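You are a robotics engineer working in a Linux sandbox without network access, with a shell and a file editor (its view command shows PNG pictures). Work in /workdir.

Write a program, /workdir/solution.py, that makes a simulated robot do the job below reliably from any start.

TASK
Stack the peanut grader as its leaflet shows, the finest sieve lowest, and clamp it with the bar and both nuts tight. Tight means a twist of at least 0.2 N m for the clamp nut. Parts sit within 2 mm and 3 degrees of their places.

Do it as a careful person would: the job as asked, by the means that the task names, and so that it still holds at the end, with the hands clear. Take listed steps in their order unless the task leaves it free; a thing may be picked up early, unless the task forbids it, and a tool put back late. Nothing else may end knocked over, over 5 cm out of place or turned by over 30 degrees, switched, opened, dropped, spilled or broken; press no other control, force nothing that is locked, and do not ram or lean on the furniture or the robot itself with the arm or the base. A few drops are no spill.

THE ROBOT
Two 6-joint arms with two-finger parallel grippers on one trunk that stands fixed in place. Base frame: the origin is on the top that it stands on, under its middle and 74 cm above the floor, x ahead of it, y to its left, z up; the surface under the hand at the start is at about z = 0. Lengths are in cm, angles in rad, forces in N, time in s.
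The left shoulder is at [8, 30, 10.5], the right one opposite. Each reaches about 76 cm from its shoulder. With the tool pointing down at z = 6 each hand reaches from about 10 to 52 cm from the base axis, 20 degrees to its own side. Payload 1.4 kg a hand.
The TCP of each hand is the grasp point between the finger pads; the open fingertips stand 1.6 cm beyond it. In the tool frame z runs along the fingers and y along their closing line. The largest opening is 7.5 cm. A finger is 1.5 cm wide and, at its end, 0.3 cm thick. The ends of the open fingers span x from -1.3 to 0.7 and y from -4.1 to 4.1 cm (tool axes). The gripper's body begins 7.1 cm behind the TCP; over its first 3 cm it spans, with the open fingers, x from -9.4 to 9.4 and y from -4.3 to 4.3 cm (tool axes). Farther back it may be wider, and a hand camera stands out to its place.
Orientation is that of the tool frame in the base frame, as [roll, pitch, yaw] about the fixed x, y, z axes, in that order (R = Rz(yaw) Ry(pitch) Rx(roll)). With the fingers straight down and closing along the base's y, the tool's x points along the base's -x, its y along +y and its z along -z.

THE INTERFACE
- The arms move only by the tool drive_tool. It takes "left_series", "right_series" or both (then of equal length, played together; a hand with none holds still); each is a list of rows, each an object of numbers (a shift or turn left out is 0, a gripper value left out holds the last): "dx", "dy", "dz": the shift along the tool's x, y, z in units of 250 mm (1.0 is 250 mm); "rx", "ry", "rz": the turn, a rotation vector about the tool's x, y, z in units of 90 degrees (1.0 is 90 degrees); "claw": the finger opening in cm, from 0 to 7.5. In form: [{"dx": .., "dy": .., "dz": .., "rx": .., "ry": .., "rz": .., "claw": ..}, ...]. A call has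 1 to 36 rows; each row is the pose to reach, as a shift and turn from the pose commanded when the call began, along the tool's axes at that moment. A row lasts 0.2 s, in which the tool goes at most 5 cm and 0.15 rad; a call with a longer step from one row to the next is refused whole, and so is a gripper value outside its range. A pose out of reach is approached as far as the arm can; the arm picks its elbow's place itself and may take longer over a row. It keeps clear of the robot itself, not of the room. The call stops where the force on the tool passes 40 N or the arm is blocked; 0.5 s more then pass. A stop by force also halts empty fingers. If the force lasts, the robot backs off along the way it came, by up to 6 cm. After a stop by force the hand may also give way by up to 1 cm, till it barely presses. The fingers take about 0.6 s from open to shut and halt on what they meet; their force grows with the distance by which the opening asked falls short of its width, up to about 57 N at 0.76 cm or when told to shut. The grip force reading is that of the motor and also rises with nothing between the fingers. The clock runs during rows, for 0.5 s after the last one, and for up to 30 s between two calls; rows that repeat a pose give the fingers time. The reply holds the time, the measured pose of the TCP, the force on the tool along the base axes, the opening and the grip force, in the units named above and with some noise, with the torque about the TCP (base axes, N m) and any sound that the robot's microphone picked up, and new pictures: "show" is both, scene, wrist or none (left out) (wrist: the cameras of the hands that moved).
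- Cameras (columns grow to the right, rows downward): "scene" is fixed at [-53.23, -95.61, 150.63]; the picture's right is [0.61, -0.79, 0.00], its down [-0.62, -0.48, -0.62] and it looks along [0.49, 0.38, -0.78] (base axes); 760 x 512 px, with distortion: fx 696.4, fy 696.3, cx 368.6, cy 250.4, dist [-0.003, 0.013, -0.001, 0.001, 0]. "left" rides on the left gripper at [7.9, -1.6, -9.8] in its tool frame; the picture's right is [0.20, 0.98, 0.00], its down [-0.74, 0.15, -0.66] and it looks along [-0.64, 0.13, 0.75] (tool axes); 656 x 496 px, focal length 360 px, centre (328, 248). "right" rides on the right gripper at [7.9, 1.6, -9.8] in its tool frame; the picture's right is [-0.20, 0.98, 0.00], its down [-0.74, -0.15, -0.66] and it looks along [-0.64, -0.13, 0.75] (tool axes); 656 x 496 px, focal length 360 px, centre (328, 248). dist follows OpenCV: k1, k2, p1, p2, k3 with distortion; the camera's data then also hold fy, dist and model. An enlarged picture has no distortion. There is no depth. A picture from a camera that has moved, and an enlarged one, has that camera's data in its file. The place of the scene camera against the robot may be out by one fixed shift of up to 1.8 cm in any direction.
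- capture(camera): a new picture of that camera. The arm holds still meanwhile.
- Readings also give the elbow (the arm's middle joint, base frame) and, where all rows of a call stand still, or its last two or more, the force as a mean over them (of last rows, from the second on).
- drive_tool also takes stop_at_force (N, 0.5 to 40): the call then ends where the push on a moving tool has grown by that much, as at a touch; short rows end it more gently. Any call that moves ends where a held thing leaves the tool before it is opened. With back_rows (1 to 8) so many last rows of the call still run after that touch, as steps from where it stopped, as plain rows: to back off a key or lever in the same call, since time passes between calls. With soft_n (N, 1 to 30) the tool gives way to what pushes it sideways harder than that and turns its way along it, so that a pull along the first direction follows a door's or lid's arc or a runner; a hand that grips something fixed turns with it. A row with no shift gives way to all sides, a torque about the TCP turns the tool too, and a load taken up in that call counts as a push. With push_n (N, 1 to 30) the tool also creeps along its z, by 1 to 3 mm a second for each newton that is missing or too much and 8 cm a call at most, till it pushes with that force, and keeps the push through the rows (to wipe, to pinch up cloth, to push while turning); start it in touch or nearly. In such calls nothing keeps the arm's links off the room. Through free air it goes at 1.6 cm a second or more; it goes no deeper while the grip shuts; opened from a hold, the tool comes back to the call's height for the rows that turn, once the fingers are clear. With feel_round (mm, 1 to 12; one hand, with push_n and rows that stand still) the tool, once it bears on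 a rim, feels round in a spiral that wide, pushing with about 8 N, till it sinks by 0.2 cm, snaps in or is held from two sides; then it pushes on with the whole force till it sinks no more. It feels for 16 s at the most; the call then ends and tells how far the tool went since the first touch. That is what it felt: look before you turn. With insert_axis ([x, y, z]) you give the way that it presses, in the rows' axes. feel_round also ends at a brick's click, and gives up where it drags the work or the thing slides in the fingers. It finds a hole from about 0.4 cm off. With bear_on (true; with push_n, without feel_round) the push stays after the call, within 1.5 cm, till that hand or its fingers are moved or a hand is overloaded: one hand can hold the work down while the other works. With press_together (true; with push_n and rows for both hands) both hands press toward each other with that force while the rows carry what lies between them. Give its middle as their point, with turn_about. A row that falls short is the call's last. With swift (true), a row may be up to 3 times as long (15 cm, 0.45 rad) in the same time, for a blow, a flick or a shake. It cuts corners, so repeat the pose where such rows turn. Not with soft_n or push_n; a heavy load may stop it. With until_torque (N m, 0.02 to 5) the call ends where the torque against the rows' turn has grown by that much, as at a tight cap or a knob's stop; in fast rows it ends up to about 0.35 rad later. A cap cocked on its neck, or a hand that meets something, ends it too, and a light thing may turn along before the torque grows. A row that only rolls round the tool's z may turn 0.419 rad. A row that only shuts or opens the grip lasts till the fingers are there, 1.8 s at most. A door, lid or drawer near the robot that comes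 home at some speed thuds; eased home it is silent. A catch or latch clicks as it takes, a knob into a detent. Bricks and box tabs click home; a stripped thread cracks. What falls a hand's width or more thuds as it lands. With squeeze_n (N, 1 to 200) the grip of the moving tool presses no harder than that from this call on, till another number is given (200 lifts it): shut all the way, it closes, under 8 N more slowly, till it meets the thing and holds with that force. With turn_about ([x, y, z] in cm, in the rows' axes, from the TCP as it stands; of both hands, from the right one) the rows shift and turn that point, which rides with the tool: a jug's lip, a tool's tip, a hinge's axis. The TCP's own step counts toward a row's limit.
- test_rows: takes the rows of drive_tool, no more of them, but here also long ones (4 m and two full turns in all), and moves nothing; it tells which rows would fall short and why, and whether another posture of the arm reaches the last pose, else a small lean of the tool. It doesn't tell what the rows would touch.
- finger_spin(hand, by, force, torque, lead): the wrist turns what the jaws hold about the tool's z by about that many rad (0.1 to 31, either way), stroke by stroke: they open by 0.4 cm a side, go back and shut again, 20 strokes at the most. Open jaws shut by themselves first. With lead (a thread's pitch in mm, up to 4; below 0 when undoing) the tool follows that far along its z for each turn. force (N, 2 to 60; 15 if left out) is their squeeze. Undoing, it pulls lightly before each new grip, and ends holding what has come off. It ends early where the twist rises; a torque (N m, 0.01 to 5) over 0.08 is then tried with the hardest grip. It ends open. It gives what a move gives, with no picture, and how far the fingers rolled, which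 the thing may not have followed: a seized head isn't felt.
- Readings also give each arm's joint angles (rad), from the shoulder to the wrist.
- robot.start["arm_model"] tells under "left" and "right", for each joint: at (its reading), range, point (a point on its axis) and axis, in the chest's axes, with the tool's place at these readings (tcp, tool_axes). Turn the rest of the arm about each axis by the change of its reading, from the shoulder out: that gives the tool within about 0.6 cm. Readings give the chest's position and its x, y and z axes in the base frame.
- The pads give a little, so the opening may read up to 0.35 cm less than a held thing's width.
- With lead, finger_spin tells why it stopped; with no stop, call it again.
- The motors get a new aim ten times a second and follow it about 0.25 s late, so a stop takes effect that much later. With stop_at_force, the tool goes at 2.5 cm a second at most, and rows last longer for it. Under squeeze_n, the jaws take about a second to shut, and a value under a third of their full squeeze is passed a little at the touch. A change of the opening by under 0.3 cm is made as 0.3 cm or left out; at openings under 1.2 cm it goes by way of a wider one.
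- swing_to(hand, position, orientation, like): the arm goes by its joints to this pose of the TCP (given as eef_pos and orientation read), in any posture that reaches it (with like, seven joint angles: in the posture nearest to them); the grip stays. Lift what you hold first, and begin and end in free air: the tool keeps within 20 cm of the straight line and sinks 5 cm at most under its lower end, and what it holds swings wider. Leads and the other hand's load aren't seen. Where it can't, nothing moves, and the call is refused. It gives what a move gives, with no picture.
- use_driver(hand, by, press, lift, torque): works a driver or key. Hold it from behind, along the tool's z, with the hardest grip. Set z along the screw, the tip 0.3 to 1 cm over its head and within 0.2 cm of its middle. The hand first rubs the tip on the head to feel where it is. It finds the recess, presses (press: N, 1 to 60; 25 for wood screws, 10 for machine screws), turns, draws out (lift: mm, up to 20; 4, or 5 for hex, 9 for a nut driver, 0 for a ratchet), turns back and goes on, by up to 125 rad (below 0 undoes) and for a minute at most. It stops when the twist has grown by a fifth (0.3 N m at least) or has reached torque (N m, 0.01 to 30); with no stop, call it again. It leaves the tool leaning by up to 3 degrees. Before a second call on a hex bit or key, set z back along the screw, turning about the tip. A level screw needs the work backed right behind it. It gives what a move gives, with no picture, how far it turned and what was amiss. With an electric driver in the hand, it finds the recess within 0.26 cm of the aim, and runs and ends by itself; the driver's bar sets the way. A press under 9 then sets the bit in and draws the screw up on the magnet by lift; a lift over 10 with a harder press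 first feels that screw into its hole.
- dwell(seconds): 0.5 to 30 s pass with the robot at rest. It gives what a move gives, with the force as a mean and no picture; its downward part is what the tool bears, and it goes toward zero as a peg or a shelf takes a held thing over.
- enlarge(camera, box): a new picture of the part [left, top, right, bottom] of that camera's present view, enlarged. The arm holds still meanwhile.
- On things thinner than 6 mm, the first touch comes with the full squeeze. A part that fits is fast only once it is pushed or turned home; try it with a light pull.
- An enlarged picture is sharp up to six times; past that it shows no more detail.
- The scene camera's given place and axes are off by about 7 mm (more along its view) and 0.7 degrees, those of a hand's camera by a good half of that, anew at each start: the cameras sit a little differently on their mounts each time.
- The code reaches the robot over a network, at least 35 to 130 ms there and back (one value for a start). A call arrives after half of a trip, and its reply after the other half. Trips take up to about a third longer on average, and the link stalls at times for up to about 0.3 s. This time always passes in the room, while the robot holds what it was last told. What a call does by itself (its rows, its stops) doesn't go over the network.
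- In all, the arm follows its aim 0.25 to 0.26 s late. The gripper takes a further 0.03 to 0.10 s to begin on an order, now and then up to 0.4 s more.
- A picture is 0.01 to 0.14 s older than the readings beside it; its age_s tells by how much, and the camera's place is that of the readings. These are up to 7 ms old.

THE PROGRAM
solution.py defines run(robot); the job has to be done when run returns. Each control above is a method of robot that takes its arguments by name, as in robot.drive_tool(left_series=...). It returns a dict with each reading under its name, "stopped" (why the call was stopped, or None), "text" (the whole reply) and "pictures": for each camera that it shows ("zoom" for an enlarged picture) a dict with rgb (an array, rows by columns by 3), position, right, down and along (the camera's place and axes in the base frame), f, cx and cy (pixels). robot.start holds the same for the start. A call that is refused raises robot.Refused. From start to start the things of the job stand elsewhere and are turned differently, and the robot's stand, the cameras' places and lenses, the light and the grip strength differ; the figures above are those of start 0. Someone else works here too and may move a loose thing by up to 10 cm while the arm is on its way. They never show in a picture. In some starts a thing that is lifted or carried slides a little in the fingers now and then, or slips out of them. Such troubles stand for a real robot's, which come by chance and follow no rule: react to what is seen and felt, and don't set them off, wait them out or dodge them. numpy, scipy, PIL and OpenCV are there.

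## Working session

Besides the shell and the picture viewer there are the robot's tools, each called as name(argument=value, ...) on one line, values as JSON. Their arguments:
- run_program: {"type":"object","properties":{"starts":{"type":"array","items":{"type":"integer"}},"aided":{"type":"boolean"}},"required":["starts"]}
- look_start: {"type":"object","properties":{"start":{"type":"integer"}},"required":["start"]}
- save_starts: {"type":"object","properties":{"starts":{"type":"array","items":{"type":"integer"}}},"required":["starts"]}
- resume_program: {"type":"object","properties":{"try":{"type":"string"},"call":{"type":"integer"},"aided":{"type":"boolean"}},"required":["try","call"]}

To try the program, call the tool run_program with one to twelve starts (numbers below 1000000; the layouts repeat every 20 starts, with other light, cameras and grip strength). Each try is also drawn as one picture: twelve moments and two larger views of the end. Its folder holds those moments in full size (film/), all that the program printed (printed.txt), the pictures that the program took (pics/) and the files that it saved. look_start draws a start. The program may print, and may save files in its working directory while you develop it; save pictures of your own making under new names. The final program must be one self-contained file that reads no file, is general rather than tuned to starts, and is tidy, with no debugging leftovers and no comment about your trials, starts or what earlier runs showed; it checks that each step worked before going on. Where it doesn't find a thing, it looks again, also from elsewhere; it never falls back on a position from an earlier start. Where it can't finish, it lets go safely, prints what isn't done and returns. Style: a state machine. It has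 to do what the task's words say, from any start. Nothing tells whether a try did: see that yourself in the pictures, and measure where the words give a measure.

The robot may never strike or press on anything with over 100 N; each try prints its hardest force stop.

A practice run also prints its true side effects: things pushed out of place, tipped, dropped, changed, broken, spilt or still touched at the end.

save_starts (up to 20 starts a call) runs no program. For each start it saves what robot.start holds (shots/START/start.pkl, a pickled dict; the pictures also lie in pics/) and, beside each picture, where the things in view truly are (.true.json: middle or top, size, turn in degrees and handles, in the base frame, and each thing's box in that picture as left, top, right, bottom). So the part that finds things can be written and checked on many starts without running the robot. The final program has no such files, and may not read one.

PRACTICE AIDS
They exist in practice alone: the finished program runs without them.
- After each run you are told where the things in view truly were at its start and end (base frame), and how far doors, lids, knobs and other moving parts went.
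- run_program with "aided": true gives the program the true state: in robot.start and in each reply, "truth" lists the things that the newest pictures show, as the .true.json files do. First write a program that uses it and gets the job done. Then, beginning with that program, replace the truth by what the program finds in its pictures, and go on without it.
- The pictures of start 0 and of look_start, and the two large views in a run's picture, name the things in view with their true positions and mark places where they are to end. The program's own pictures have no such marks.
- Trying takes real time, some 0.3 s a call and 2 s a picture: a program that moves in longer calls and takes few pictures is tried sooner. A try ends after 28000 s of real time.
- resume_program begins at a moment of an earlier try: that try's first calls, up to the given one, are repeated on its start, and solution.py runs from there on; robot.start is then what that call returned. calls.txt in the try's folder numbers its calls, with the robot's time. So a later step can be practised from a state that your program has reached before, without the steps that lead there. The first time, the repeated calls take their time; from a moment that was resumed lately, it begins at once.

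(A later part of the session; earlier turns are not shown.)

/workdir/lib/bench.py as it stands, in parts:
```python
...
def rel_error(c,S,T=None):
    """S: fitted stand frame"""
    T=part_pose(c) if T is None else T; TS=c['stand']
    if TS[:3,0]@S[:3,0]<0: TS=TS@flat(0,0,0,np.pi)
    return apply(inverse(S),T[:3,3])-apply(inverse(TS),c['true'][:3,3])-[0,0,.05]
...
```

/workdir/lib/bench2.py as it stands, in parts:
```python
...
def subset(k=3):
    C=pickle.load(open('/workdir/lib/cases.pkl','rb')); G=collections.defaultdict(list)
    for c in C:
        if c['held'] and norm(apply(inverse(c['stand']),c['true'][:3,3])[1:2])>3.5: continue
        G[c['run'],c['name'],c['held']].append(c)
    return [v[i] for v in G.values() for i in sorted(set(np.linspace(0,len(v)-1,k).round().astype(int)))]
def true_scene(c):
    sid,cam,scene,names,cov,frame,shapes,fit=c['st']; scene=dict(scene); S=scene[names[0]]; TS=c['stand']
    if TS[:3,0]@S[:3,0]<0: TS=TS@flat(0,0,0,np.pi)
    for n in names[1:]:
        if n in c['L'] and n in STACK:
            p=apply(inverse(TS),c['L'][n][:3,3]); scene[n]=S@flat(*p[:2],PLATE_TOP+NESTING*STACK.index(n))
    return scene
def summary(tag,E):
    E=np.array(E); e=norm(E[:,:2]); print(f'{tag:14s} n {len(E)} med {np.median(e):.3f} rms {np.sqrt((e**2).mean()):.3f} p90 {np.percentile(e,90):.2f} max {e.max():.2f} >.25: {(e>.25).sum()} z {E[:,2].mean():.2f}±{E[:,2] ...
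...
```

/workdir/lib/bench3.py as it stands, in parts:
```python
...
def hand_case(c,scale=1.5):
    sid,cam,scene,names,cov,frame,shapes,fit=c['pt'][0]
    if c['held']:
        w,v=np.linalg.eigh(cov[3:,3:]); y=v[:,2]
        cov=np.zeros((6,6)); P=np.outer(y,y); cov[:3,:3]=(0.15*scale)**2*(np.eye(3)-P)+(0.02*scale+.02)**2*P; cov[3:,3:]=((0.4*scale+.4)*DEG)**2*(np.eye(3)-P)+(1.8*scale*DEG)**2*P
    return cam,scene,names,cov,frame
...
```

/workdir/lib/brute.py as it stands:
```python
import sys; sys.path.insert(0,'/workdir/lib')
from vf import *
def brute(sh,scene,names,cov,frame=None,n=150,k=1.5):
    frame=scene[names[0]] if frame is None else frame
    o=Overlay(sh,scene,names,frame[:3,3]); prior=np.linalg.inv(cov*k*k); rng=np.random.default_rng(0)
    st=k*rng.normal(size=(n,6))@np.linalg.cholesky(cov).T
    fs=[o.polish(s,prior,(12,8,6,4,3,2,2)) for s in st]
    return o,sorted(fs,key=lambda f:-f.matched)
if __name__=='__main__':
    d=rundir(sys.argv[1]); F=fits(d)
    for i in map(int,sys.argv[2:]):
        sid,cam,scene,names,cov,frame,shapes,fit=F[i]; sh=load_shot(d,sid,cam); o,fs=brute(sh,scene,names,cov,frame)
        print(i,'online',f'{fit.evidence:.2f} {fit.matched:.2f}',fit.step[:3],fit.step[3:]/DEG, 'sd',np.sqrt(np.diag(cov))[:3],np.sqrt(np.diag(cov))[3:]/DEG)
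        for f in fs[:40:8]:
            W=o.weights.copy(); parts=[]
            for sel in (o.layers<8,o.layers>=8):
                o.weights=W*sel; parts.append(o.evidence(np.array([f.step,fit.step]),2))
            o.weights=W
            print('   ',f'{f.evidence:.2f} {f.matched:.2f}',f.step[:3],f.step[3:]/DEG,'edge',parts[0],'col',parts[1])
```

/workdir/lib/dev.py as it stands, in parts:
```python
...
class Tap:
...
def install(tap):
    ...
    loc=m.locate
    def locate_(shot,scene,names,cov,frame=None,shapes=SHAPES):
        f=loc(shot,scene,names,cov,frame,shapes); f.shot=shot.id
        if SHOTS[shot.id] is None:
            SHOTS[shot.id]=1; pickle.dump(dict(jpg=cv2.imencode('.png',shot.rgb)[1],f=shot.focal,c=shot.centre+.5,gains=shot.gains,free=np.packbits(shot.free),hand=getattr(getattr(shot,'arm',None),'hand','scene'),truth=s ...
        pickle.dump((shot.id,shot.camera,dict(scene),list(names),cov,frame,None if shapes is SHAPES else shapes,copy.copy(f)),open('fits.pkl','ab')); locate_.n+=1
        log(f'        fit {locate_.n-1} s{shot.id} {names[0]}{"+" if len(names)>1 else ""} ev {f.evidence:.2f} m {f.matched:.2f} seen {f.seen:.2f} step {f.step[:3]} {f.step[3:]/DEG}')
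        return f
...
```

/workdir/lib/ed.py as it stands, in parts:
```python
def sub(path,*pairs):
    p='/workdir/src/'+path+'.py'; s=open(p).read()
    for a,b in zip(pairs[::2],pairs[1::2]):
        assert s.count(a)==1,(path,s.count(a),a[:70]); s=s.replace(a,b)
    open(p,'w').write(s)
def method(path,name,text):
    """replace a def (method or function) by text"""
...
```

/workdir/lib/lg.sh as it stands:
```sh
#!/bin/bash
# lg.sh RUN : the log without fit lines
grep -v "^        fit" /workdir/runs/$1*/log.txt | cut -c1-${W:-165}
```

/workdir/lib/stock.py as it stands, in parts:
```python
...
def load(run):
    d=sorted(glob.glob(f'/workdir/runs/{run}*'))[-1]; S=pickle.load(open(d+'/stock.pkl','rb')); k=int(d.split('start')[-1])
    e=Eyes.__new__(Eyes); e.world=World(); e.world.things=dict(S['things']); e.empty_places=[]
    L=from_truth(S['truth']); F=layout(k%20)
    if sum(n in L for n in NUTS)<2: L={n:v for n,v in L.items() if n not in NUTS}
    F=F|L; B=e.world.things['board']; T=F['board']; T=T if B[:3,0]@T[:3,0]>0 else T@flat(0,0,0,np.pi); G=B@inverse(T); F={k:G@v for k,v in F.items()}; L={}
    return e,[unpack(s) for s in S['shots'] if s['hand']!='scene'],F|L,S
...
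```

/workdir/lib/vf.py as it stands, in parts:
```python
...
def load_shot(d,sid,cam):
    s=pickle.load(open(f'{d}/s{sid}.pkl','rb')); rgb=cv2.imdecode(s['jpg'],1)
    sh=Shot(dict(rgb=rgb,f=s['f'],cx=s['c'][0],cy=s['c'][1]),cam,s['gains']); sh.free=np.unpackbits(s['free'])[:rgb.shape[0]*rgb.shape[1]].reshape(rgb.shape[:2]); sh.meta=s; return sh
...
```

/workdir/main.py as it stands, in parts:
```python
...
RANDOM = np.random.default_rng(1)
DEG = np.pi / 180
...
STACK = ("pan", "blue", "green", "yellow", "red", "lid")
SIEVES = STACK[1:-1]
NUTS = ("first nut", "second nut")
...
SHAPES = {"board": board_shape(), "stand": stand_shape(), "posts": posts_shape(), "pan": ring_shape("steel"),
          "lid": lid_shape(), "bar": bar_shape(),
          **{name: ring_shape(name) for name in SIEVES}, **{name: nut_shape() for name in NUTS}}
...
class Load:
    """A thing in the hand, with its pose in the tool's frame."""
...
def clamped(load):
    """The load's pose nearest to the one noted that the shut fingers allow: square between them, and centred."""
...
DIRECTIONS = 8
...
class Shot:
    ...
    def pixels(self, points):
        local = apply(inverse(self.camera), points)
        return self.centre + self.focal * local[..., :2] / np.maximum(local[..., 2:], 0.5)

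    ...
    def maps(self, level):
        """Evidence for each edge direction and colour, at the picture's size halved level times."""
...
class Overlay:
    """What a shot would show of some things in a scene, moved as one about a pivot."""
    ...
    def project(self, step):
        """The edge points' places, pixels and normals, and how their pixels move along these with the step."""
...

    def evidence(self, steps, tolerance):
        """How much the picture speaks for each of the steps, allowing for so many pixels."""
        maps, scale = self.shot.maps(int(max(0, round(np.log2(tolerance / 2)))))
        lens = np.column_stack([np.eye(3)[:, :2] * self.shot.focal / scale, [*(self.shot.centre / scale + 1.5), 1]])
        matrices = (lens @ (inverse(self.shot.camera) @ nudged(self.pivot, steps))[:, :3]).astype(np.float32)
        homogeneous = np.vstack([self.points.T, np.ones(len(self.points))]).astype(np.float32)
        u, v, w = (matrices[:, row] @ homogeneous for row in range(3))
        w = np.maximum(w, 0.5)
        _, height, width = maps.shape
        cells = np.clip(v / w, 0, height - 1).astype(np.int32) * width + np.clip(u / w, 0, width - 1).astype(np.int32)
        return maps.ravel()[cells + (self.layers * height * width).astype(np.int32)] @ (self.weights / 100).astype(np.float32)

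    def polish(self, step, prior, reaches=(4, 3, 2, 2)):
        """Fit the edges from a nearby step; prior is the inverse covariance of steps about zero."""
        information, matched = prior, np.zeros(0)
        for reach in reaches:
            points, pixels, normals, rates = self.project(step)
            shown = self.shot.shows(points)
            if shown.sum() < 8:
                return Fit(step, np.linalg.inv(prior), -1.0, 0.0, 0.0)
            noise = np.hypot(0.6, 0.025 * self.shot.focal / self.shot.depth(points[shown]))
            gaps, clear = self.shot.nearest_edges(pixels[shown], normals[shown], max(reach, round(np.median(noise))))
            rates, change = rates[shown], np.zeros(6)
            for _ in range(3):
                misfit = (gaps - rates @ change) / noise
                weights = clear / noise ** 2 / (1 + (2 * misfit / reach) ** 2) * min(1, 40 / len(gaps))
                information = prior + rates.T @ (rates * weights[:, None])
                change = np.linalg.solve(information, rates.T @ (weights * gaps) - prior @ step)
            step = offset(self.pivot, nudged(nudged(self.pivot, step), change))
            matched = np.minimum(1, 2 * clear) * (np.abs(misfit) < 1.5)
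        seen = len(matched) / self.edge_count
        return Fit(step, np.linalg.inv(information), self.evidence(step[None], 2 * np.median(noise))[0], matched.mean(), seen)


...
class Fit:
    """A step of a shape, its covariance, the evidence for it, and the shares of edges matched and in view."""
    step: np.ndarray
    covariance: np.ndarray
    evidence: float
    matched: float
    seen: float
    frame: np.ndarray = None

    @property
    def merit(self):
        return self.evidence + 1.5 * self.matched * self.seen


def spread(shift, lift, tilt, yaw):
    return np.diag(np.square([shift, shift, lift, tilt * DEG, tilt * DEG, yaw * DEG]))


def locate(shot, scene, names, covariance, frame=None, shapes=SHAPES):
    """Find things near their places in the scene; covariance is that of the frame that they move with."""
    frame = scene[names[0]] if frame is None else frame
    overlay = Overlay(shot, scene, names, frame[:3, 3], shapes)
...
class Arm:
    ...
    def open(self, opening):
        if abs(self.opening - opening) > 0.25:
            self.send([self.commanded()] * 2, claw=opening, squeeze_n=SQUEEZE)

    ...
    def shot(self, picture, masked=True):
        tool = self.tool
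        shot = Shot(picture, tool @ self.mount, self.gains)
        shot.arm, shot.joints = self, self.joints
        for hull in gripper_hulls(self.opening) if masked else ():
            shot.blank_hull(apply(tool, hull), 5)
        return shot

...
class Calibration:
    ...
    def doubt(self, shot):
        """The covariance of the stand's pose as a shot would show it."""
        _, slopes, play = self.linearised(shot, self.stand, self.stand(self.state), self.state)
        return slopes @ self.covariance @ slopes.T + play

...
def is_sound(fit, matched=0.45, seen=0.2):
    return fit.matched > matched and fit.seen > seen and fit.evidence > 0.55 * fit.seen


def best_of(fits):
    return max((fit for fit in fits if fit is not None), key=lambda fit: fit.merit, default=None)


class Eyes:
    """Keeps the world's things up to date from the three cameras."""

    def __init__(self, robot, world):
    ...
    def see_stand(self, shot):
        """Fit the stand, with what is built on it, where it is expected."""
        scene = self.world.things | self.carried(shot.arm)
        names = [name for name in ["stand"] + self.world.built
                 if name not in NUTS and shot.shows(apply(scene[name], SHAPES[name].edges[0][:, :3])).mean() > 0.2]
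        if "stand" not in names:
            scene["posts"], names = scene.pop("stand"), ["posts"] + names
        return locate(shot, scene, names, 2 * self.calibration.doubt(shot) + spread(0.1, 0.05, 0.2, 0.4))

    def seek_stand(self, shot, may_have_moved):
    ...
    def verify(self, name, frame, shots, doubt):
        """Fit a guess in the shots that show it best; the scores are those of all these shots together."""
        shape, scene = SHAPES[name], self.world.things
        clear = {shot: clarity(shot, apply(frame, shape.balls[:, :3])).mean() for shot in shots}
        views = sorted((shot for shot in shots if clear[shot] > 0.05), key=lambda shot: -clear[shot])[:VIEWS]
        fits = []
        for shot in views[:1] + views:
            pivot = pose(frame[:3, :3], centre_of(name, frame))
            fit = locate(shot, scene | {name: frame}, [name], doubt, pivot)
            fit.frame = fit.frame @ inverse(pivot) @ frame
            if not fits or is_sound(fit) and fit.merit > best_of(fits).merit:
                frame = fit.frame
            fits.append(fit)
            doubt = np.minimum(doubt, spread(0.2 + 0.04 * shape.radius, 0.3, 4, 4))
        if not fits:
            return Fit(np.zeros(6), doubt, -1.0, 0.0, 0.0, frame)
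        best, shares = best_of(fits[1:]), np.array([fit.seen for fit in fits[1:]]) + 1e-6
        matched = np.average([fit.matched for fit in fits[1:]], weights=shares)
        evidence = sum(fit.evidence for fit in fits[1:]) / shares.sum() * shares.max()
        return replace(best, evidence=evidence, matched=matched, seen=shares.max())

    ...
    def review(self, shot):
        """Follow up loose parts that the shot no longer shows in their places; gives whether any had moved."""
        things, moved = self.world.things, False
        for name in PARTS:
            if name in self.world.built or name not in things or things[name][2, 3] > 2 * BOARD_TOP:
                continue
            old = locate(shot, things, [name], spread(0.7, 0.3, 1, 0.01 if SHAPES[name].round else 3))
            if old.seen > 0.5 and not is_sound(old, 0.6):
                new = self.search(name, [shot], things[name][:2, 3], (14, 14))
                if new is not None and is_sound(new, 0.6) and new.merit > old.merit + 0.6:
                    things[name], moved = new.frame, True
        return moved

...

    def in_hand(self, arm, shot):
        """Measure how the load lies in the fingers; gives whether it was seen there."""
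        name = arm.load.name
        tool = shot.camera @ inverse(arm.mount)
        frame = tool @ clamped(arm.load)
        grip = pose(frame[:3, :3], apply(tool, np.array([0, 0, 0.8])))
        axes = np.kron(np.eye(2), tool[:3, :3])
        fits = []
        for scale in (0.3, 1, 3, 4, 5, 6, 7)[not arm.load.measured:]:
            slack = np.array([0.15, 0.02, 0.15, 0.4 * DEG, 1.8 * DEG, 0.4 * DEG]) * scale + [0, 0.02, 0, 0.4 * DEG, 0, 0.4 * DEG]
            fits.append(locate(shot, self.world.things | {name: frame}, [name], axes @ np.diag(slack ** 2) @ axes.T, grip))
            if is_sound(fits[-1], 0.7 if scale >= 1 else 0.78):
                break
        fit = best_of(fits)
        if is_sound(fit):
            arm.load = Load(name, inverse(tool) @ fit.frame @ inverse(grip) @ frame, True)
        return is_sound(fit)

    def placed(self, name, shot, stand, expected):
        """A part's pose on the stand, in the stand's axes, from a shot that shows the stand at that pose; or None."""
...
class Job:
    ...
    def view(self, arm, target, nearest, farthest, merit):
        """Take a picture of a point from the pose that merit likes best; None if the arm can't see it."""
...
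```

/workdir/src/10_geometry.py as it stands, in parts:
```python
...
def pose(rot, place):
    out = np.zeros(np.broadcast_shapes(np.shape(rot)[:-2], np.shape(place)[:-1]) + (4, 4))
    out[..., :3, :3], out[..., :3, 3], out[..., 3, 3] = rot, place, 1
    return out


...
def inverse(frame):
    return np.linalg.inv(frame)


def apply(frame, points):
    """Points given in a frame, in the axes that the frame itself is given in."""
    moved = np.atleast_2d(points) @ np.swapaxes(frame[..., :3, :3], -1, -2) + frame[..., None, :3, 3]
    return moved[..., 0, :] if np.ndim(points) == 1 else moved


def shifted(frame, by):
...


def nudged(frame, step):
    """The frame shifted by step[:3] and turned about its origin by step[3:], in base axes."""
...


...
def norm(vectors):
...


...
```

```bash
cd /workdir; cat lib/bench.py lib/bench3.py lib/stock2.py lib/ed.py lib/vf.py lg.sh 2>/dev/null; ls; ls lib; du -sh runs; df -h . | tail -1
```

```text
"""cases: shots with a stand fit and a fit of a part near the stand; error of the part's place in the stand's axes"""
import sys; sys.path.insert(0,'/workdir/lib')
from vf import *
import main as m, collections
def moved(F):
    sid,cam,scene,names,cov,frame,shapes,fit=F; fr=scene[names[0]] if frame is None else frame
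    return nudged(fr,fit.step)@inverse(fr)
def cases(run):
    d=rundir(run); F=fits(d); by=collections.defaultdict(list); out=[]; stand=None
    for i,f in enumerate(F): by[f[0]].append(i)
    for sid,ids in by.items():
        st=[i for i in ids if F[i][3][0] in('stand','posts')]
        if not st: continue
        meta=pickle.load(open(f'{d}/s{sid}.pkl','rb'))
        if meta['hand']=='scene' or not meta['truth']: continue
        L=from_truth(meta['truth']); stand=L.get('stand',stand)
        load=meta['extra']['load']; pt=[i for i in ids if F[i][3][0] in PARTS]
        if not pt or stand is None: continue
        name=F[pt[0]][3][0]; held=load is not None and pt[0]<st[0]
        if not held and (pt[0]<st[0] or len(pt)>2): continue
        c=[L[k] for k in (NUTS if name in NUTS else [name]) if k in L]
        if not c: continue
        T=max(c,key=lambda T:T[2,3])
        out.append(dict(d=d,run=run,sid=sid,name=name,held=held,st=F[st[0]],sti=st[0],pt=[F[i] for i in pt if F[i][3][0]==name],true=T,stand=stand,L=L))
    return out
def part_pose(c):
    f=max(c['pt'],key=lambda f:f[7].merit); T=moved(f)@f[2][c['name']]
    return c['st'][1]@inverse(f[1])@T
def rel_error(c,S,T=None):
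    """S: fitted stand frame"""
    T=part_pose(c) if T is None else T; TS=c['stand']
    if TS[:3,0]@S[:3,0]<0: TS=TS@flat(0,0,0,np.pi)
    return apply(inverse(S),T[:3,3])-apply(inverse(TS),c['true'][:3,3])-[0,0,.05]
if __name__=='__main__':
    C=[]
    for r in sys.argv[1:]: C+=cases(r)
    pickle.dump(C,open('/workdir/lib/cases.pkl','wb')); print(len(C))
    G=collections.defaultdict(list)
    for c in C:
        f=c['st']; S=moved(f)@f[2][f[3][0]]; G[c['run'][4:],c['name'],c['held']].append(np.r_[rel_error(c,S),f[7].matched,f[7].seen])
    for k,v in G.items():
        v=np.array(v)
        if k[2]: print(k,len(v),'mean',v[:,:3].mean(0),'sd',v[:,:3].std(0),'m',v[:,3].mean().round(2),'seen',v[:,4].mean().round(2))
import sys; sys.path.insert(0,'/workdir/lib')
from bench2 import *
import time
def ev(o,steps,tol,cw):
    W=o.weights; o.weights=np.where(o.layers>=8,cw*W,W); r=o.evidence(steps,tol); o.weights=W; return r
def loc(shot,scene,names,covariance,frame=None,cw=lambda t:1,pick=1.0,wide=0,keep=5,reaches=(4,3,2,2),limit=60,ils=0,px=3,rounds=1,rebuild=False):
    frame = scene[names[0]] if frame is None else frame
    overlay = Overlay(shot, scene, names, frame[:3, 3])
    prior = np.linalg.inv(covariance)
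    points, _, _, rates = overlay.project(np.zeros(6))
    inside = norm(shot.pixels(points) - shot.centre) < 1.3 * norm(shot.centre)
    metric = rates[inside].T @ rates[inside] / inside.sum()
    tolerance = 2.0
    while np.linalg.det(np.eye(6) + covariance @ metric / tolerance ** 2) > limit ** 2: tolerance *= 2
    steps = 1.2 * RANDOM.normal(size=(2500, 6)) @ np.linalg.cholesky(covariance).T; first=steps[:wide]; t0=tolerance
    while tolerance >= 2:
        jitter = np.linalg.cholesky(np.linalg.inv(2 * prior + 2 * metric / tolerance ** 2)).T
        for scale in (1.0, 0.6):
            scores = ev(overlay,steps, tolerance,cw(tolerance)) - 0.004 * ((steps @ prior) * steps).sum(1)
            best = steps[np.argsort(-scores)[:60 if tolerance > 2 else 20]]
            steps = np.vstack([best, best[RANDOM.integers(len(best), size=700)] + scale * RANDOM.normal(size=(700, 6)) @ jitter])
        tolerance /= 2
    fits=[overlay.polish(step, prior,reaches) for step in best[::20//keep]]+[overlay.polish(step, prior,(12,8,6,4,3,2,2)) for step in first]
    fit = max(fits,key=lambda f: ev(overlay,f.step[None],2,pick)[0]+1.5*f.matched*f.seen - 0.004 * f.step @ prior @ f.step)
    key=lambda f: ev(overlay,f.step[None],2,pick)[0]+1.5*f.matched*f.seen - 0.004 * f.step @ prior @ f.step
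    for _ in range(rounds if ils else 0):
        J=np.linalg.cholesky(np.linalg.inv(prior/4+6*metric/px**2)).T
        S=fit.step+RANDOM.normal(size=(1500,6))@J*RANDOM.uniform(.3,1.5,(1500,1)); sc=ev(overlay,S,2,0)-0.004*((S@prior)*S).sum(1); S=S[np.argsort(-sc)]
        chosen=[fit.step]
        for x in S[:300]:
            D=np.array(chosen)-x
            if len(chosen)<=ils and ((D@metric)*D).sum(1).min()>1.5**2: chosen.append(x)
        fit=max([fit]+[overlay.polish(x,prior,(3,2,2)) for x in chosen[1:]],key=key)
    found = nudged(frame, fit.step)
    moved = scene | {name: found @ inverse(frame) @ scene[name] for name in names}
    last = Overlay(shot, moved, names, found[:3, 3])
    last.points = apply(pose(frame[:3, :3] @ found[:3, :3].T, np.zeros(3)), last.points)
    last.tangents, last.pivot = last.tangents @ found[:3, :3] @ frame[:3, :3].T, overlay.pivot
    fit = last.polish(fit.step, prior, (3, 2, 2))
    fit.frame = nudged(frame, fit.step); fit.t0=t0
    return fit
Z=dict(cw=lambda t:0,pick=0)
V={'c0':Z,'ils8':Z|dict(ils=8),'ils8 px6':Z|dict(ils=8,px=6),'ils8 px6 r2':Z|dict(ils=8,px=6,rounds=2),'ils8 px10 r3':Z|dict(ils=8,px=10,rounds=3),'ils16 px6 r3':Z|dict(ils=16,px=6,rounds=3)}
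def hand_case(c,scale=1.5):
    sid,cam,scene,names,cov,frame,shapes,fit=c['pt'][0]
    if c['held']:
        w,v=np.linalg.eigh(cov[3:,3:]); y=v[:,2]
        cov=np.zeros((6,6)); P=np.outer(y,y); cov[:3,:3]=(0.15*scale)**2*(np.eye(3)-P)+(0.02*scale+.02)**2*P; cov[3:,3:]=((0.4*scale+.4)*DEG)**2*(np.eye(3)-P)+(1.8*scale*DEG)**2*P
    return cam,scene,names,cov,frame
def go(V,part,parts):
    C=[c for c in subset() if c['name'] in c['st'][2] or c['held']]; C=[c for c in C if norm(apply(inverse(c['stand']),c['true'][:3,3])[:2])<9][part::parts]; out=[]
    for c in C:
        sid,cam,scene,names,cov,frame,shapes,fit=c['st']; sh=load_shot(c['d'],sid,cam); sc=true_scene(c); row={}
        for k,kw in V.items():
            t=time.process_time(); sh.camera=cam; f=loc(sh,sc,names,cov,**kw)
            cam2,s2,n2,cov2,fr=hand_case(c); sh.camera=cam2; g=loc(sh,s2,n2,cov2,fr,**kw); fr=s2[n2[0]] if fr is None else fr
            T=cam@inverse(cam2)@g.frame@inverse(fr)@s2[n2[0]]
            row[k]=np.r_[rel_error(c,f.frame,T),f.matched,g.matched,time.process_time()-t,f.t0,g.t0]
        out.append((f"{c['run'][9:]}:{c['sti']}",c['name'],c['held'],row))
    return out
def main_(V):
    import multiprocessing as mp
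    global VV; VV=V
    with mp.Pool(2) as p: out=sum(p.map(go_,[0,1]),[])
    pickle.dump(out,open('/tmp/b3.pkl','wb'))
    for held in (True,False):
      O=[o for o in out if o[2]==held]; best=np.array([np.max([r[3:5] for r in o[3].values()],0) for o in O])
      for k in V:
        E=np.array([o[3][k] for o in O]); summary(k,E); print('               short',(E[:,3:5]<best-.06).sum(0),'m',E[:,3:5].mean(0).round(3),'t',E[:,5].mean().round(2),'tol',np.median(E[:,6:8],0))
def go_(i): return go(VV,i,2)
if __name__=='__main__': main_(V)
from stock import *
bo=lambda fs:max(fs,key=lambda f:f.merit/(f.seen+.3),default=None)
verbose='-v' in sys.argv
def err(n,fr,L): return min(norm((fr[:3,3]-L[k][:3,3])[:2]) for k in (NUTS if n in NUTS else [n]))
for run in [a for a in sys.argv[1:] if a[0]!='-']:
    e,shots,L,S=load(run); out=[]; t0=time.time()
    for n in SIEVES+('lid','pan','bar')+NUTS:
        ok=e.spot(n,shots,*e.area()); fs=[f for f in e.debug if e.world.is_open(n,f.frame)]
        tr=bo(f for f in fs if err(n,f.frame,L)<2.5); fa=bo(f for f in fs if err(n,f.frame,L)>=2.5)
        d=lambda f:'-' if f is None else f'{f.evidence:.1f}/{f.matched:.2f}/{f.seen:.1f}'
        good=ok and err(n,e.world.things[n],L)<2.5
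        if not good or verbose or (fa is not None and fa.matched>.5 and fa.evidence>1.0*fa.seen) or tr.matched<0.58 or tr.evidence<1.3*tr.seen or tr.seen<.6: out.append(f"{'' if good else 'BAD '}{n[:3]} {d(tr)} vs {d(fa)}")
        if not good: e.world.things[n]=L[n]
    print(run,f'{time.time()-t0:.0f}s',' | '.join(out),flush=True)
def sub(path,*pairs):
    p='/workdir/src/'+path+'.py'; s=open(p).read()
    for a,b in zip(pairs[::2],pairs[1::2]):
        assert s.count(a)==1,(path,s.count(a),a[:70]); s=s.replace(a,b)
    open(p,'w').write(s)
def method(path,name,text):
    """replace a def (method or function) by text"""
    import re
    p='/workdir/src/'+path+'.py'; s=open(p).read()
    m=re.search(r'^( *)def '+name+r'\(',s,re.M); assert m,name
    ind=len(m.group(1)); lines=s[m.start():].split('\n'); n=1
    while n<len(lines) and (not lines[n].strip() or len(lines[n])-len(lines[n].lstrip())>ind): n+=1
    while not lines[n-1].strip(): n-=1
    open(p,'w').write(s[:m.start()]+text.strip('\n')+'\n'+'\n'.join(lines[n:]))
"""usage: vf.py RUN [-c] fit ids | sID ...   (-c: crop round the fit)"""
import sys,glob; sys.path.insert(0,'/workdir/lib')
from dv import *
def rundir(r):
    g=sorted(glob.glob(f'/workdir/runs/{r}*')); return g[-1]
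def fits(d):
    out=[]; f=open(d+'/fits.pkl','rb')
    while True:
        try: out.append(pickle.load(f))
        except EOFError: return out
def load_shot(d,sid,cam):
    s=pickle.load(open(f'{d}/s{sid}.pkl','rb')); rgb=cv2.imdecode(s['jpg'],1)
    sh=Shot(dict(rgb=rgb,f=s['f'],cx=s['c'][0],cy=s['c'][1]),cam,s['gains']); sh.free=np.unpackbits(s['free'])[:rgb.shape[0]*rgb.shape[1]].reshape(rgb.shape[:2]); sh.meta=s; return sh
def picture(d,F,i,crop=False,raw=False):
    sid,cam,scene,names,cov,frame,shapes,fit=F[i]; shapes=shapes or SHAPES; sh=load_shot(d,sid,cam)
    fr=scene[names[0]] if frame is None else frame; mv=nudged(fr,fit.step)@inverse(fr)
    after=scene|{n:mv@scene[n] for n in names}
    im=bright(sh.rgb); im=(im*(0.75+0.25*sh.free[...,None])).astype(np.uint8)
    if not raw:
        im=draw(sh,scene,names,im,(0,255,255),shapes,8); im=draw(sh,after,names,im,(255,0,255),shapes,12)
    if crop:
        uv=Overlay(sh,{n:after[n] for n in names},names,np.zeros(3),shapes).project(np.zeros(6))[1]
        uv=np.clip(uv,0,im.shape[1::-1]); c=(uv.min(0)+uv.max(0))/2; h=max(np.ptp(uv,axis=0).max()*0.7,40)
        k=250/h; im=cv2.warpAffine(im,np.array([[k,0,250-k*c[0]],[0,k,250-k*c[1]]]),(500,500),flags=cv2.INTER_CUBIC)
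    return im,f'{i} s{sid} {names[0]} ev{fit.evidence:.2f} m{fit.matched:.2f} s{fit.seen:.2f}'
if __name__=='__main__':
    d=rundir(sys.argv[1]); F=fits(d); a=[x for x in sys.argv[2:] if not x.startswith('-')]; ims=[]; L=[]
    for x in a:
        if x[0]=='s': im,l=bright(load_shot(d,int(x[1:]),np.eye(4)).rgb),x
        else: im,l=picture(d,F,int(x),'-c' in sys.argv,'-r' in sys.argv)
        ims.append(im); L.append(l)
    cols=min(len(ims),3 if '-c' in sys.argv or len(ims)>4 else 2); w=max(i.shape[1] for i in ims)*cols
    sheet(ims,'/workdir/view/a.png',cols,min(1,1600/w),L)
__pycache__
build.sh
lib
main.py
pics
runs
shots
solution.py
src
src_bak_028
src_bak_032
start0
view
008_start19.pkl
008_start4.pkl
__pycache__
ba.pkl
ba.py
ba2.pkl
ba2.py
ba3.py
ba4.py
bench.py
bench2.py
bench3.py
big.py
brute.py
bv.py
bv2.py
cal.py
cases.pkl
dev.py
dv.py
ed.py
ex.py
feas.py
feas2.py
feas3.py
fing.py
fing2.py
fing3.py
hyst.py
kin.py
lay.py
lg.sh
look_opt.py
mem.sh
mv.py
off.py
show.py
stock.py
stock2.py
stock3.py
stock4.py
t_scene.py
unwrap.py
vf.py
vis0.py
vw.py
3.3G	runs
/dev/vda        252G  4.9G   77G   6% /
```

```bash
cd /workdir; cat lib/bench2.py; cat lib/lg.sh; cat build.sh; cp -r src src_bak_032b
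PYTHONPATH=lib python - <<'EOF'
from ed import *
sub('50_vision',
'''    def evidence(self, steps, tolerance):
        """How much the picture speaks for each of the steps, allowing for so many pixels."""
''','''    def evidence(self, steps, tolerance, colour=1.0):
        """How much the picture's edges, and its colours by that share, speak for each step, allowing for so many pixels."""
''',
'''        return maps.ravel()[cells + (self.layers * height * width).astype(np.int32)] @ (self.weights / 100).astype(np.float32)
''','''        weights = np.where(self.layers < DIRECTIONS, 0.01, 0.01 * colour) * self.weights
        return maps.ravel()[cells + (self.layers * height * width).astype(np.int32)] @ weights.astype(np.float32)
''',
'''                return Fit(step, np.linalg.inv(prior), -1.0, 0.0, 0.0)
''','''                return Fit(step, np.linalg.inv(prior))
''',
'''        seen = len(matched) / self.edge_count
        return Fit(step, np.linalg.inv(information), self.evidence(step[None], 2 * np.median(noise))[0], matched.mean(), seen)
''','''        evidence, sharpness = (self.evidence(step[None], 2 * np.median(noise), colour)[0] for colour in (1.0, 0.25))
        return Fit(step, np.linalg.inv(information), evidence, sharpness, matched.mean(), len(matched) / self.edge_count)

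    def swarm(self, covariance, metric, colour):
        """The steps that the picture speaks for most, narrowed down from coarse to fine."""
        prior, tolerance = np.linalg.inv(covariance), 2.0
        while np.linalg.det(np.eye(6) + covariance @ metric / tolerance ** 2) > 60 ** 2:
            tolerance *= 2
        steps = 1.2 * RANDOM.normal(size=(2500, 6)) @ np.linalg.cholesky(covariance).T
        while tolerance >= 2:
            jitter = np.linalg.cholesky(np.linalg.inv(2 * prior + 2 * metric / tolerance ** 2)).T
            for scale in (1.0, 0.6):
                scores = self.evidence(steps, tolerance, colour) - unlikeliness(steps, prior)
                best = steps[np.argsort(-scores)[:60 if tolerance > 2 else 20]]
                children = best[RANDOM.integers(len(best), size=700)] + scale * RANDOM.normal(size=(700, 6)) @ jitter
                steps = np.vstack([best, children])
            tolerance /= 2
        return list(best[::4])

    def neighbours(self, step, prior, metric):
        """Promising steps a few pixels from this one and from each other; edges that run side by side are easily mixed up."""
        jitter = np.linalg.cholesky(np.linalg.inv(prior / 4 + metric / 6)).T
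        steps = step + RANDOM.normal(size=(1500, 6)) @ jitter * RANDOM.uniform(0.3, 1.5, (1500, 1))
        chosen = [step]
        for other in steps[np.argsort(unlikeliness(steps, prior) - self.evidence(steps, 2, 0.0))[:300]]:
            apart = chosen - other
            if len(chosen) <= 8 and ((apart @ metric) * apart).sum(1).min() > 1.5 ** 2:
                chosen.append(other)
        return chosen[1:]


def unlikeliness(steps, prior):
    return 0.004 * ((steps @ prior) * steps).sum(-1)
''',
'''    """A step of a shape, its covariance, the evidence for it, and the shares of edges matched and in view."""
    step: np.ndarray
    covariance: np.ndarray
    evidence: float
    matched: float
    seen: float
    frame: np.ndarray = None

    @property
    def merit(self):
        return self.evidence + 1.5 * self.matched * self.seen
''','''    """A step of a shape, its covariance, the evidence for it, and the shares of edges matched and in view.

    Evidence and merit tell what a thing is; sharpness and closeness, which trust colours less, tell just where.
    """
    step: np.ndarray
    covariance: np.ndarray
    evidence: float = -1.0
    sharpness: float = -1.0
    matched: float = 0.0
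    seen: float = 0.0
    frame: np.ndarray = None

    @property
    def merit(self):
        return self.evidence + 1.5 * self.matched * self.seen

    @property
    def closeness(self):
        return self.sharpness + 1.5 * self.matched * self.seen
''')
method('50_vision','locate','''
def locate(shot, scene, names, covariance, frame=None, shapes=SHAPES, rough=False):
    """Find things near their places in the scene; covariance is that of the frame that they move with."""
    frame = scene[names[0]] if frame is None else frame
    overlay = Overlay(shot, scene, names, frame[:3, 3], shapes)
    prior = np.linalg.inv(covariance)
    points, _, _, rates = overlay.project(np.zeros(6))
    inside = norm(shot.pixels(points) - shot.centre) < 1.3 * norm(shot.centre)
    if inside.sum() < 8:
        return Fit(np.zeros(6), covariance, frame=frame)
    metric = rates[inside].T @ rates[inside] / inside.sum()

    def worth(fit):
        return (fit.merit if rough else fit.closeness) - unlikeliness(fit.step, prior)

    steps = overlay.swarm(covariance, metric, 1.0) + ([] if rough else overlay.swarm(covariance, metric, 0.0))
    fit = max((overlay.polish(step, prior) for step in steps), key=worth)
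    if not rough:
        fit = max([fit] + [overlay.polish(step, prior, (3, 2, 2)) for step in overlay.neighbours(fit.step, prior, metric)], key=worth)
    found = nudged(frame, fit.step)
    moved = scene | {name: found @ inverse(frame) @ scene[name] for name in names}
    last = Overlay(shot, moved, names, found[:3, 3], shapes)
    last.points = apply(pose(frame[:3, :3] @ found[:3, :3].T, np.zeros(3)), last.points)
    last.tangents, last.pivot = last.tangents @ found[:3, :3] @ frame[:3, :3].T, overlay.pivot
    fit = last.polish(fit.step, prior, (3, 2, 2))
    fit.frame = nudged(frame, fit.step)
    return fit
''')
sub('70_eyes',
'''            fit = locate(shot, scene | {name: frame}, [name], doubt, pivot)
''','''            fit = locate(shot, scene | {name: frame}, [name], doubt, pivot, rough=True)
''',
'''            return Fit(np.zeros(6), doubt, -1.0, 0.0, 0.0, frame)
''','''            return Fit(np.zeros(6), doubt, frame=frame)
''',
'''            old = locate(shot, things, [name], spread(0.7, 0.3, 1, 0.01 if SHAPES[name].round else 3))
''','''            old = locate(shot, things, [name], spread(0.7, 0.3, 1, 0.01 if SHAPES[name].round else 3), rough=True)
''',
'''def best_of(fits):
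    return max((fit for fit in fits if fit is not None), key=lambda fit: fit.merit, default=None)
''','''def best_of(fits):
    return max((fit for fit in fits if fit is not None), key=lambda fit: fit.merit, default=None)


def closest_of(fits):
    return max(fits, key=lambda fit: fit.closeness)
''')
sub('../lib/dev',
'''    def locate_(shot,scene,names,cov,frame=None,shapes=SHAPES):
        f=loc(shot,scene,names,cov,frame,shapes); f.shot=shot.id''','''    def locate_(shot,scene,names,cov,frame=None,shapes=SHAPES,rough=False):
        f=loc(shot,scene,names,cov,frame,shapes,rough); f.shot=shot.id''',
'''ev {f.evidence:.2f} m''','''ev {f.evidence:.2f} cl {f.closeness:.2f} m''')
EOF
./build.sh
```

```text
import sys; sys.path.insert(0,'/workdir/lib')
from bench import *
from brute import brute
def subset(k=3):
    C=pickle.load(open('/workdir/lib/cases.pkl','rb')); G=collections.defaultdict(list)
    for c in C:
        if c['held'] and norm(apply(inverse(c['stand']),c['true'][:3,3])[1:2])>3.5: continue
        G[c['run'],c['name'],c['held']].append(c)
    return [v[i] for v in G.values() for i in sorted(set(np.linspace(0,len(v)-1,k).round().astype(int)))]
def true_scene(c):
    sid,cam,scene,names,cov,frame,shapes,fit=c['st']; scene=dict(scene); S=scene[names[0]]; TS=c['stand']
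    if TS[:3,0]@S[:3,0]<0: TS=TS@flat(0,0,0,np.pi)
    for n in names[1:]:
        if n in c['L'] and n in STACK:
            p=apply(inverse(TS),c['L'][n][:3,3]); scene[n]=S@flat(*p[:2],PLATE_TOP+NESTING*STACK.index(n))
    return scene
def summary(tag,E):
    E=np.array(E); e=norm(E[:,:2]); print(f'{tag:14s} n {len(E)} med {np.median(e):.3f} rms {np.sqrt((e**2).mean()):.3f} p90 {np.percentile(e,90):.2f} max {e.max():.2f} >.25: {(e>.25).sum()} z {E[:,2].mean():.2f}±{E[:,2].std():.2f} m {E[:,3].mean():.2f} m<.5 {(E[:,3]<.5).sum()}')
if __name__=='__main__':
    C=subset(); R=collections.defaultdict(list); out=[]
    for c in C:
        sid,cam,scene,names,cov,frame,shapes,fit=c['st']; sh=load_shot(c['d'],sid,cam); S0=scene[names[0]]
        R['online',c['held']].append(np.r_[rel_error(c,nudged(S0,fit.step)),fit.matched]); line=f"{c['run'][9:]} {c['sti']} {c['name']} {int(c['held'])} {R['online',c['held']][-1]}"
        for tag,sc in (('brute',scene),('brute true',true_scene(c))):
            o,fs=brute(sh,sc,names,cov,n=60); f=max(fs,key=lambda f:f.matched*f.seen**.5-0.002*f.step@np.linalg.solve(cov,f.step))
            R[tag,c['held']].append(np.r_[rel_error(c,nudged(S0,f.step)),f.matched]); line+=f" | {R[tag,c['held']][-1]}"
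        out.append(line+f' sd {np.sqrt(np.diag(f.covariance))[:3]}')
    open('/tmp/b2.txt','w').write('\n'.join(out))
    for k,E in R.items(): summary(str(k),E)
#!/bin/bash
# lg.sh RUN : the log without fit lines
grep -v "^        fit" /workdir/runs/$1*/log.txt | cut -c1-${W:-165}
#!/bin/bash
cd /workdir; python - <<'P'
import glob
open('main.py','w').write('\n\n\n'.join(open(f).read().strip('\n') for f in sorted(glob.glob('src/[0-9]*.py')))+'\n')
P
```

```bash
cd /workdir; PYTHONPATH=lib python - <<'EOF'
from ed import *
method('70_eyes','in_hand','''
    def in_hand(self, arm, shot):
        """Measure how the load lies in the fingers, allowing for more and more slip; gives whether it was seen there."""
        name = arm.load.name
        tool = shot.camera @ inverse(arm.mount)
        frame = tool @ clamped(arm.load)
        grip = pose(frame[:3, :3], apply(tool, np.array([0, 0, 0.8])))
        axes = np.kron(np.eye(2), tool[:3, :3])
        fits = []
        for scale in (0.3, 1, 2, 4, 5, 6, 7)[not arm.load.measured:]:
            slack = np.array([0.15, 0.02, 0.15, 0.4 * DEG, 1.8 * DEG, 0.4 * DEG]) * scale + [0, 0.02, 0, 0.4 * DEG, 0, 0.4 * DEG]
            fits.append(locate(shot, self.world.things | {name: frame}, [name], axes @ np.diag(slack ** 2) @ axes.T, grip))
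            fit = closest_of(fits)
            if is_sound(fit, 0.88 if scale < 1 else 0.8 if scale < 4 else 0.65):
                break
        if is_sound(fit):
            arm.load = Load(name, inverse(tool) @ fit.frame @ inverse(grip) @ frame, True)
        return is_sound(fit)
''')
sub('70_eyes','''        return locate(shot, scene, names, 2 * self.calibration.doubt(shot) + spread(0.1, 0.05, 0.2, 0.4))
''','''        doubt = 2 * self.calibration.doubt(shot) + spread(0.1, 0.05, 0.2, 0.4)
        fit = locate(shot, scene, names, doubt)
        if fit.matched < 0.7 and fit.seen > 0.2:
            wider = locate(shot, scene, names, 4 * doubt)
            return wider if wider.closeness > fit.closeness + 0.1 else fit
        return fit
''')
EOF
./build.sh
cat > lib/bench4.py <<'EOF'
import sys; sys.path.insert(0,'/workdir/lib')
from bench3 import *
def one(c):
    sid,cam,scene,names,cov,frame,shapes,fit=c['st']; sh=load_shot(c['d'],sid,cam); sc=true_scene(c); row={}
    cam2,s2,n2,cov2,fr=hand_case(c); sh.camera=cam2; g=m.locate(sh,s2,n2,cov2,fr); fr=s2[n2[0]] if fr is None else fr
    T=cam@inverse(cam2)@g.frame@inverse(fr)@s2[n2[0]]; sh.camera=cam
    noisy={k:(shifted(v,np.r_[RANDOM.normal(size=2)*.05,0]) if k in STACK else v) for k,v in sc.items()}
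    for k,(s,n) in {'true':(sc,names),'noisy':(noisy,names),'bare':(sc,[x for x in names if x not in STACK]),'top':(noisy,[x for x in names if x not in STACK[:4]])}.items():
        t=time.process_time(); f=m.locate(sh,s,n,cov); row[k]=np.r_[rel_error(c,f.frame,T),f.matched,g.matched,f.seen,time.process_time()-t]
    return (f"{c['run'][9:]}:{c['sti']}",c['name'],c['held'],row)
if __name__=='__main__':
    import multiprocessing as mp
    C=[c for c in subset(6) if c['name'] in c['st'][2] or c['held']]; C=[c for c in C if norm(apply(inverse(c['stand']),c['true'][:3,3])[:2])<9 and c['held']]
    with mp.Pool(2) as p: out=p.map(one,C,4)
    pickle.dump(out,open('/tmp/b4.pkl','wb'))
    for grp in (('pan',),SIEVES,('lid',),('bar',),NUTS):
        O=[o for o in out if o[1] in grp]; print(grp)
        for k in O[0][3] if O else ():
            E=np.array([o[3][k] for o in O]); summary(k,E)
EOF
export OMP_NUM_THREADS=1 OPENBLAS_NUM_THREADS=1; cd lib; time python bench4.py
```

```text
('pan',)
true           n 31 med 0.150 rms 0.228 p90 0.29 max 0.70 >.25: 7 z -0.08±0.14 m 0.79 m<.5 0
noisy          n 31 med 0.152 rms 0.224 p90 0.29 max 0.69 >.25: 6 z -0.09±0.14 m 0.79 m<.5 0
bare           n 31 med 0.148 rms 0.223 p90 0.29 max 0.70 >.25: 6 z -0.08±0.14 m 0.79 m<.5 0
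top            n 31 med 0.173 rms 0.231 p90 0.29 max 0.71 >.25: 6 z -0.08±0.14 m 0.79 m<.5 0
('blue', 'green', 'yellow', 'red')
true           n 121 med 0.081 rms 0.142 p90 0.20 max 0.81 >.25: 9 z -0.03±0.08 m 0.83 m<.5 0
noisy          n 121 med 0.096 rms 0.145 p90 0.23 max 0.59 >.25: 9 z -0.02±0.08 m 0.79 m<.5 0
bare           n 121 med 0.121 rms 0.199 p90 0.33 max 0.72 >.25: 21 z -0.01±0.07 m 0.86 m<.5 1
top            n 121 med 0.125 rms 0.205 p90 0.32 max 0.77 >.25: 22 z -0.01±0.07 m 0.85 m<.5 3
('lid',)
true           n 23 med 0.041 rms 0.103 p90 0.11 max 0.40 >.25: 1 z -0.12±0.06 m 0.81 m<.5 0
noisy          n 23 med 0.065 rms 0.138 p90 0.18 max 0.45 >.25: 2 z -0.11±0.08 m 0.77 m<.5 0
bare           n 23 med 0.045 rms 0.317 p90 0.09 max 1.50 >.25: 1 z -0.10±0.09 m 0.82 m<.5 0
top            n 23 med 0.081 rms 0.332 p90 0.18 max 1.52 >.25: 1 z -0.10±0.06 m 0.79 m<.5 0
('bar',)
true           n 18 med 0.073 rms 0.124 p90 0.24 max 0.27 >.25: 1 z 0.07±0.08 m 0.72 m<.5 0
noisy          n 18 med 0.101 rms 0.169 p90 0.26 max 0.45 >.25: 4 z 0.06±0.08 m 0.72 m<.5 0
bare           n 18 med 0.170 rms 0.210 p90 0.32 max 0.35 >.25: 5 z 0.01±0.08 m 0.64 m<.5 3
top            n 18 med 0.119 rms 0.172 p90 0.26 max 0.45 >.25: 4 z 0.06±0.08 m 0.73 m<.5 0
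('first nut', 'second nut')
true           n 17 med 0.155 rms 0.219 p90 0.33 max 0.47 >.25: 2 z -0.00±0.09 m 0.72 m<.5 0
noisy          n 17 med 0.174 rms 0.219 p90 0.30 max 0.49 >.25: 2 z -0.02±0.09 m 0.70 m<.5 0
bare           n 17 med 0.142 rms 0.214 p90 0.33 max 0.53 >.25: 2 z -0.01±0.10 m 0.74 m<.5 0
top            n 17 med 0.182 rms 0.225 p90 0.30 max 0.49 >.25: 2 z -0.02±0.09 m 0.70 m<.5 0
real	0m50.127s
user	1m33.531s
sys	0m4.680s
```

```bash
cd /workdir/lib; python - <<'EOF'
import pickle,numpy as np
np.set_printoptions(precision=2,suppress=True,linewidth=200)
out=pickle.load(open('/tmp/b4.pkl','rb'))
for o in out:
    r=o[3]['true']
    if o[1] in('pan','first nut','second nut') or np.hypot(*r[:2])>.22: print(o[0],o[1],r[:6])
EOF
```

```text
4:397 pan [-0.09  0.14 -0.16  0.71  0.86  0.23]
4:399 pan [-0.04  0.13 -0.07  0.67  0.84  0.24]
4:401 pan [-0.11  0.24 -0.18  0.72  0.83  0.21]
4:642 first nut [0.01 0.13 0.01 0.78 0.85 0.39]
4:644 first nut [0.02 0.15 0.01 0.81 0.85 0.39]
4:646 first nut [0.03 0.14 0.05 0.74 0.95 0.38]
4:648 first nut [0.01 0.17 0.01 0.78 0.9  0.39]
4:650 first nut [0.04 0.16 0.01 0.77 0.95 0.4 ]
4:652 first nut [ 0.05  0.14 -0.05  0.82  0.92  0.33]
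4:669 second nut [-0.43  0.18 -0.21  0.73  0.89  0.26]
4:671 second nut [-0.43  0.17 -0.2   0.76  0.86  0.26]
4:674 second nut [-0.14  0.04  0.16  0.62  0.93  0.29]
4:678 second nut [-0.19  0.14  0.07  0.69  0.86  0.26]
4:680 second nut [-0.15  0.07  0.14  0.61  0.84  0.31]
4:682 second nut [-0.16  0.13 -0.01  0.77  0.87  0.24]
6:376 pan [-0.03  0.09 -0.06  0.82  0.87  0.2 ]
6:378 pan [ 0.13  0.11 -0.17  0.88  0.95  0.21]
6:380 pan [ 0.17  0.22 -0.13  0.87  0.93  0.22]
6:383 pan [ 0.38  0.3  -0.14  0.79  0.82  0.22]
6:427 blue [ 0.32  0.13 -0.14  0.91  0.75  0.26]
9:406 pan [-0.19  0.02  0.06  0.83  0.74  0.15]
9:409 pan [-0.12 -0.    0.06  0.81  0.76  0.16]
9:412 pan [-0.1  -0.04 -0.    0.83  0.76  0.16]
9:415 pan [-0.27 -0.04  0.12  0.81  0.79  0.17]
9:418 pan [-0.   -0.15  0.    0.79  0.78  0.17]
9:448 blue [-0.36 -0.02  0.19  0.84  0.84  0.19]
9:512 yellow [-0.28 -0.05 -0.    0.88  0.75  0.29]
9:640 first nut [ 0.02  0.15 -0.05  0.66  0.84  0.49]
9:642 first nut [ 0.02  0.14 -0.03  0.64  0.87  0.49]
9:644 first nut [ 0.05  0.1  -0.01  0.65  0.85  0.52]
9:646 first nut [0.06 0.15 0.03 0.65 0.79 0.51]
9:648 first nut [-0.01 -0.11  0.04  0.75  0.88  0.59]
12:392 pan [ 0.06  0.17 -0.05  0.83  0.95  0.26]
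12:394 pan [ 0.08  0.13 -0.11  0.82  0.96  0.25]
12:396 pan [ 0.09  0.11 -0.06  0.82  0.94  0.25]
12:398 pan [ 0.11  0.15 -0.06  0.87  0.92  0.23]
12:557 green [-0.37 -0.22  0.23  0.71  0.85  0.27]
12:707 green [-0.22 -0.12  0.18  0.72  0.86  0.26]
12:733 green [-0.81 -0.09 -0.27  0.63  0.81  0.26]
13:480 pan [-0.03  0.06  0.01  0.73  0.77  0.26]
13:482 pan [-0.    0.   -0.01  0.71  0.87  0.27]
13:485 pan [-0.09  0.   -0.02  0.76  0.81  0.26]
13:488 pan [-0.1   0.06  0.03  0.75  0.75  0.25]
17:394 pan [-0.18 -0.03 -0.01  0.81  0.83  0.2 ]
17:397 pan [-0.   -0.03 -0.04  0.8   0.77  0.2 ]
17:400 pan [-0.03 -0.08 -0.12  0.77  0.76  0.2 ]
17:403 pan [-0.21 -0.04  0.08  0.84  0.78  0.2 ]
17:406 pan [ 0.09 -0.06 -0.09  0.86  0.79  0.22]
17:500 yellow [-0.29 -0.11  0.14  0.78  0.84  0.18]
17:502 yellow [-0.31 -0.08  0.17  0.77  0.83  0.18]
17:598 red [-0.25  0.    0.03  0.8   0.78  0.2 ]
17:873 bar [-0.24 -0.12  0.15  0.69  0.73  0.11]
17:952 bar [-0.22 -0.07  0.12  0.71  0.72  0.11]
17:1071 bar [ 0.25 -0.01 -0.09  0.69  0.94  0.32]
18:416 pan [-0.27 -0.1  -0.37  0.76  0.6   0.23]
18:425 pan [-0.49 -0.5  -0.1   0.72  0.78  0.23]
18:441 pan [-0.12 -0.07 -0.04  0.73  0.95  0.24]
18:447 pan [-0.15 -0.15 -0.67  0.72  0.76  0.24]
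18:470 pan [-0.17 -0.23 -0.14  0.8   0.94  0.23]
18:476 pan [-0.06 -0.11 -0.08  0.81  0.95  0.21]
18:509 blue [-0.18 -0.19 -0.1   0.67  0.8   0.36]
18:1061 lid [ 0.03  0.4  -0.08  0.62  0.85  0.33]
```

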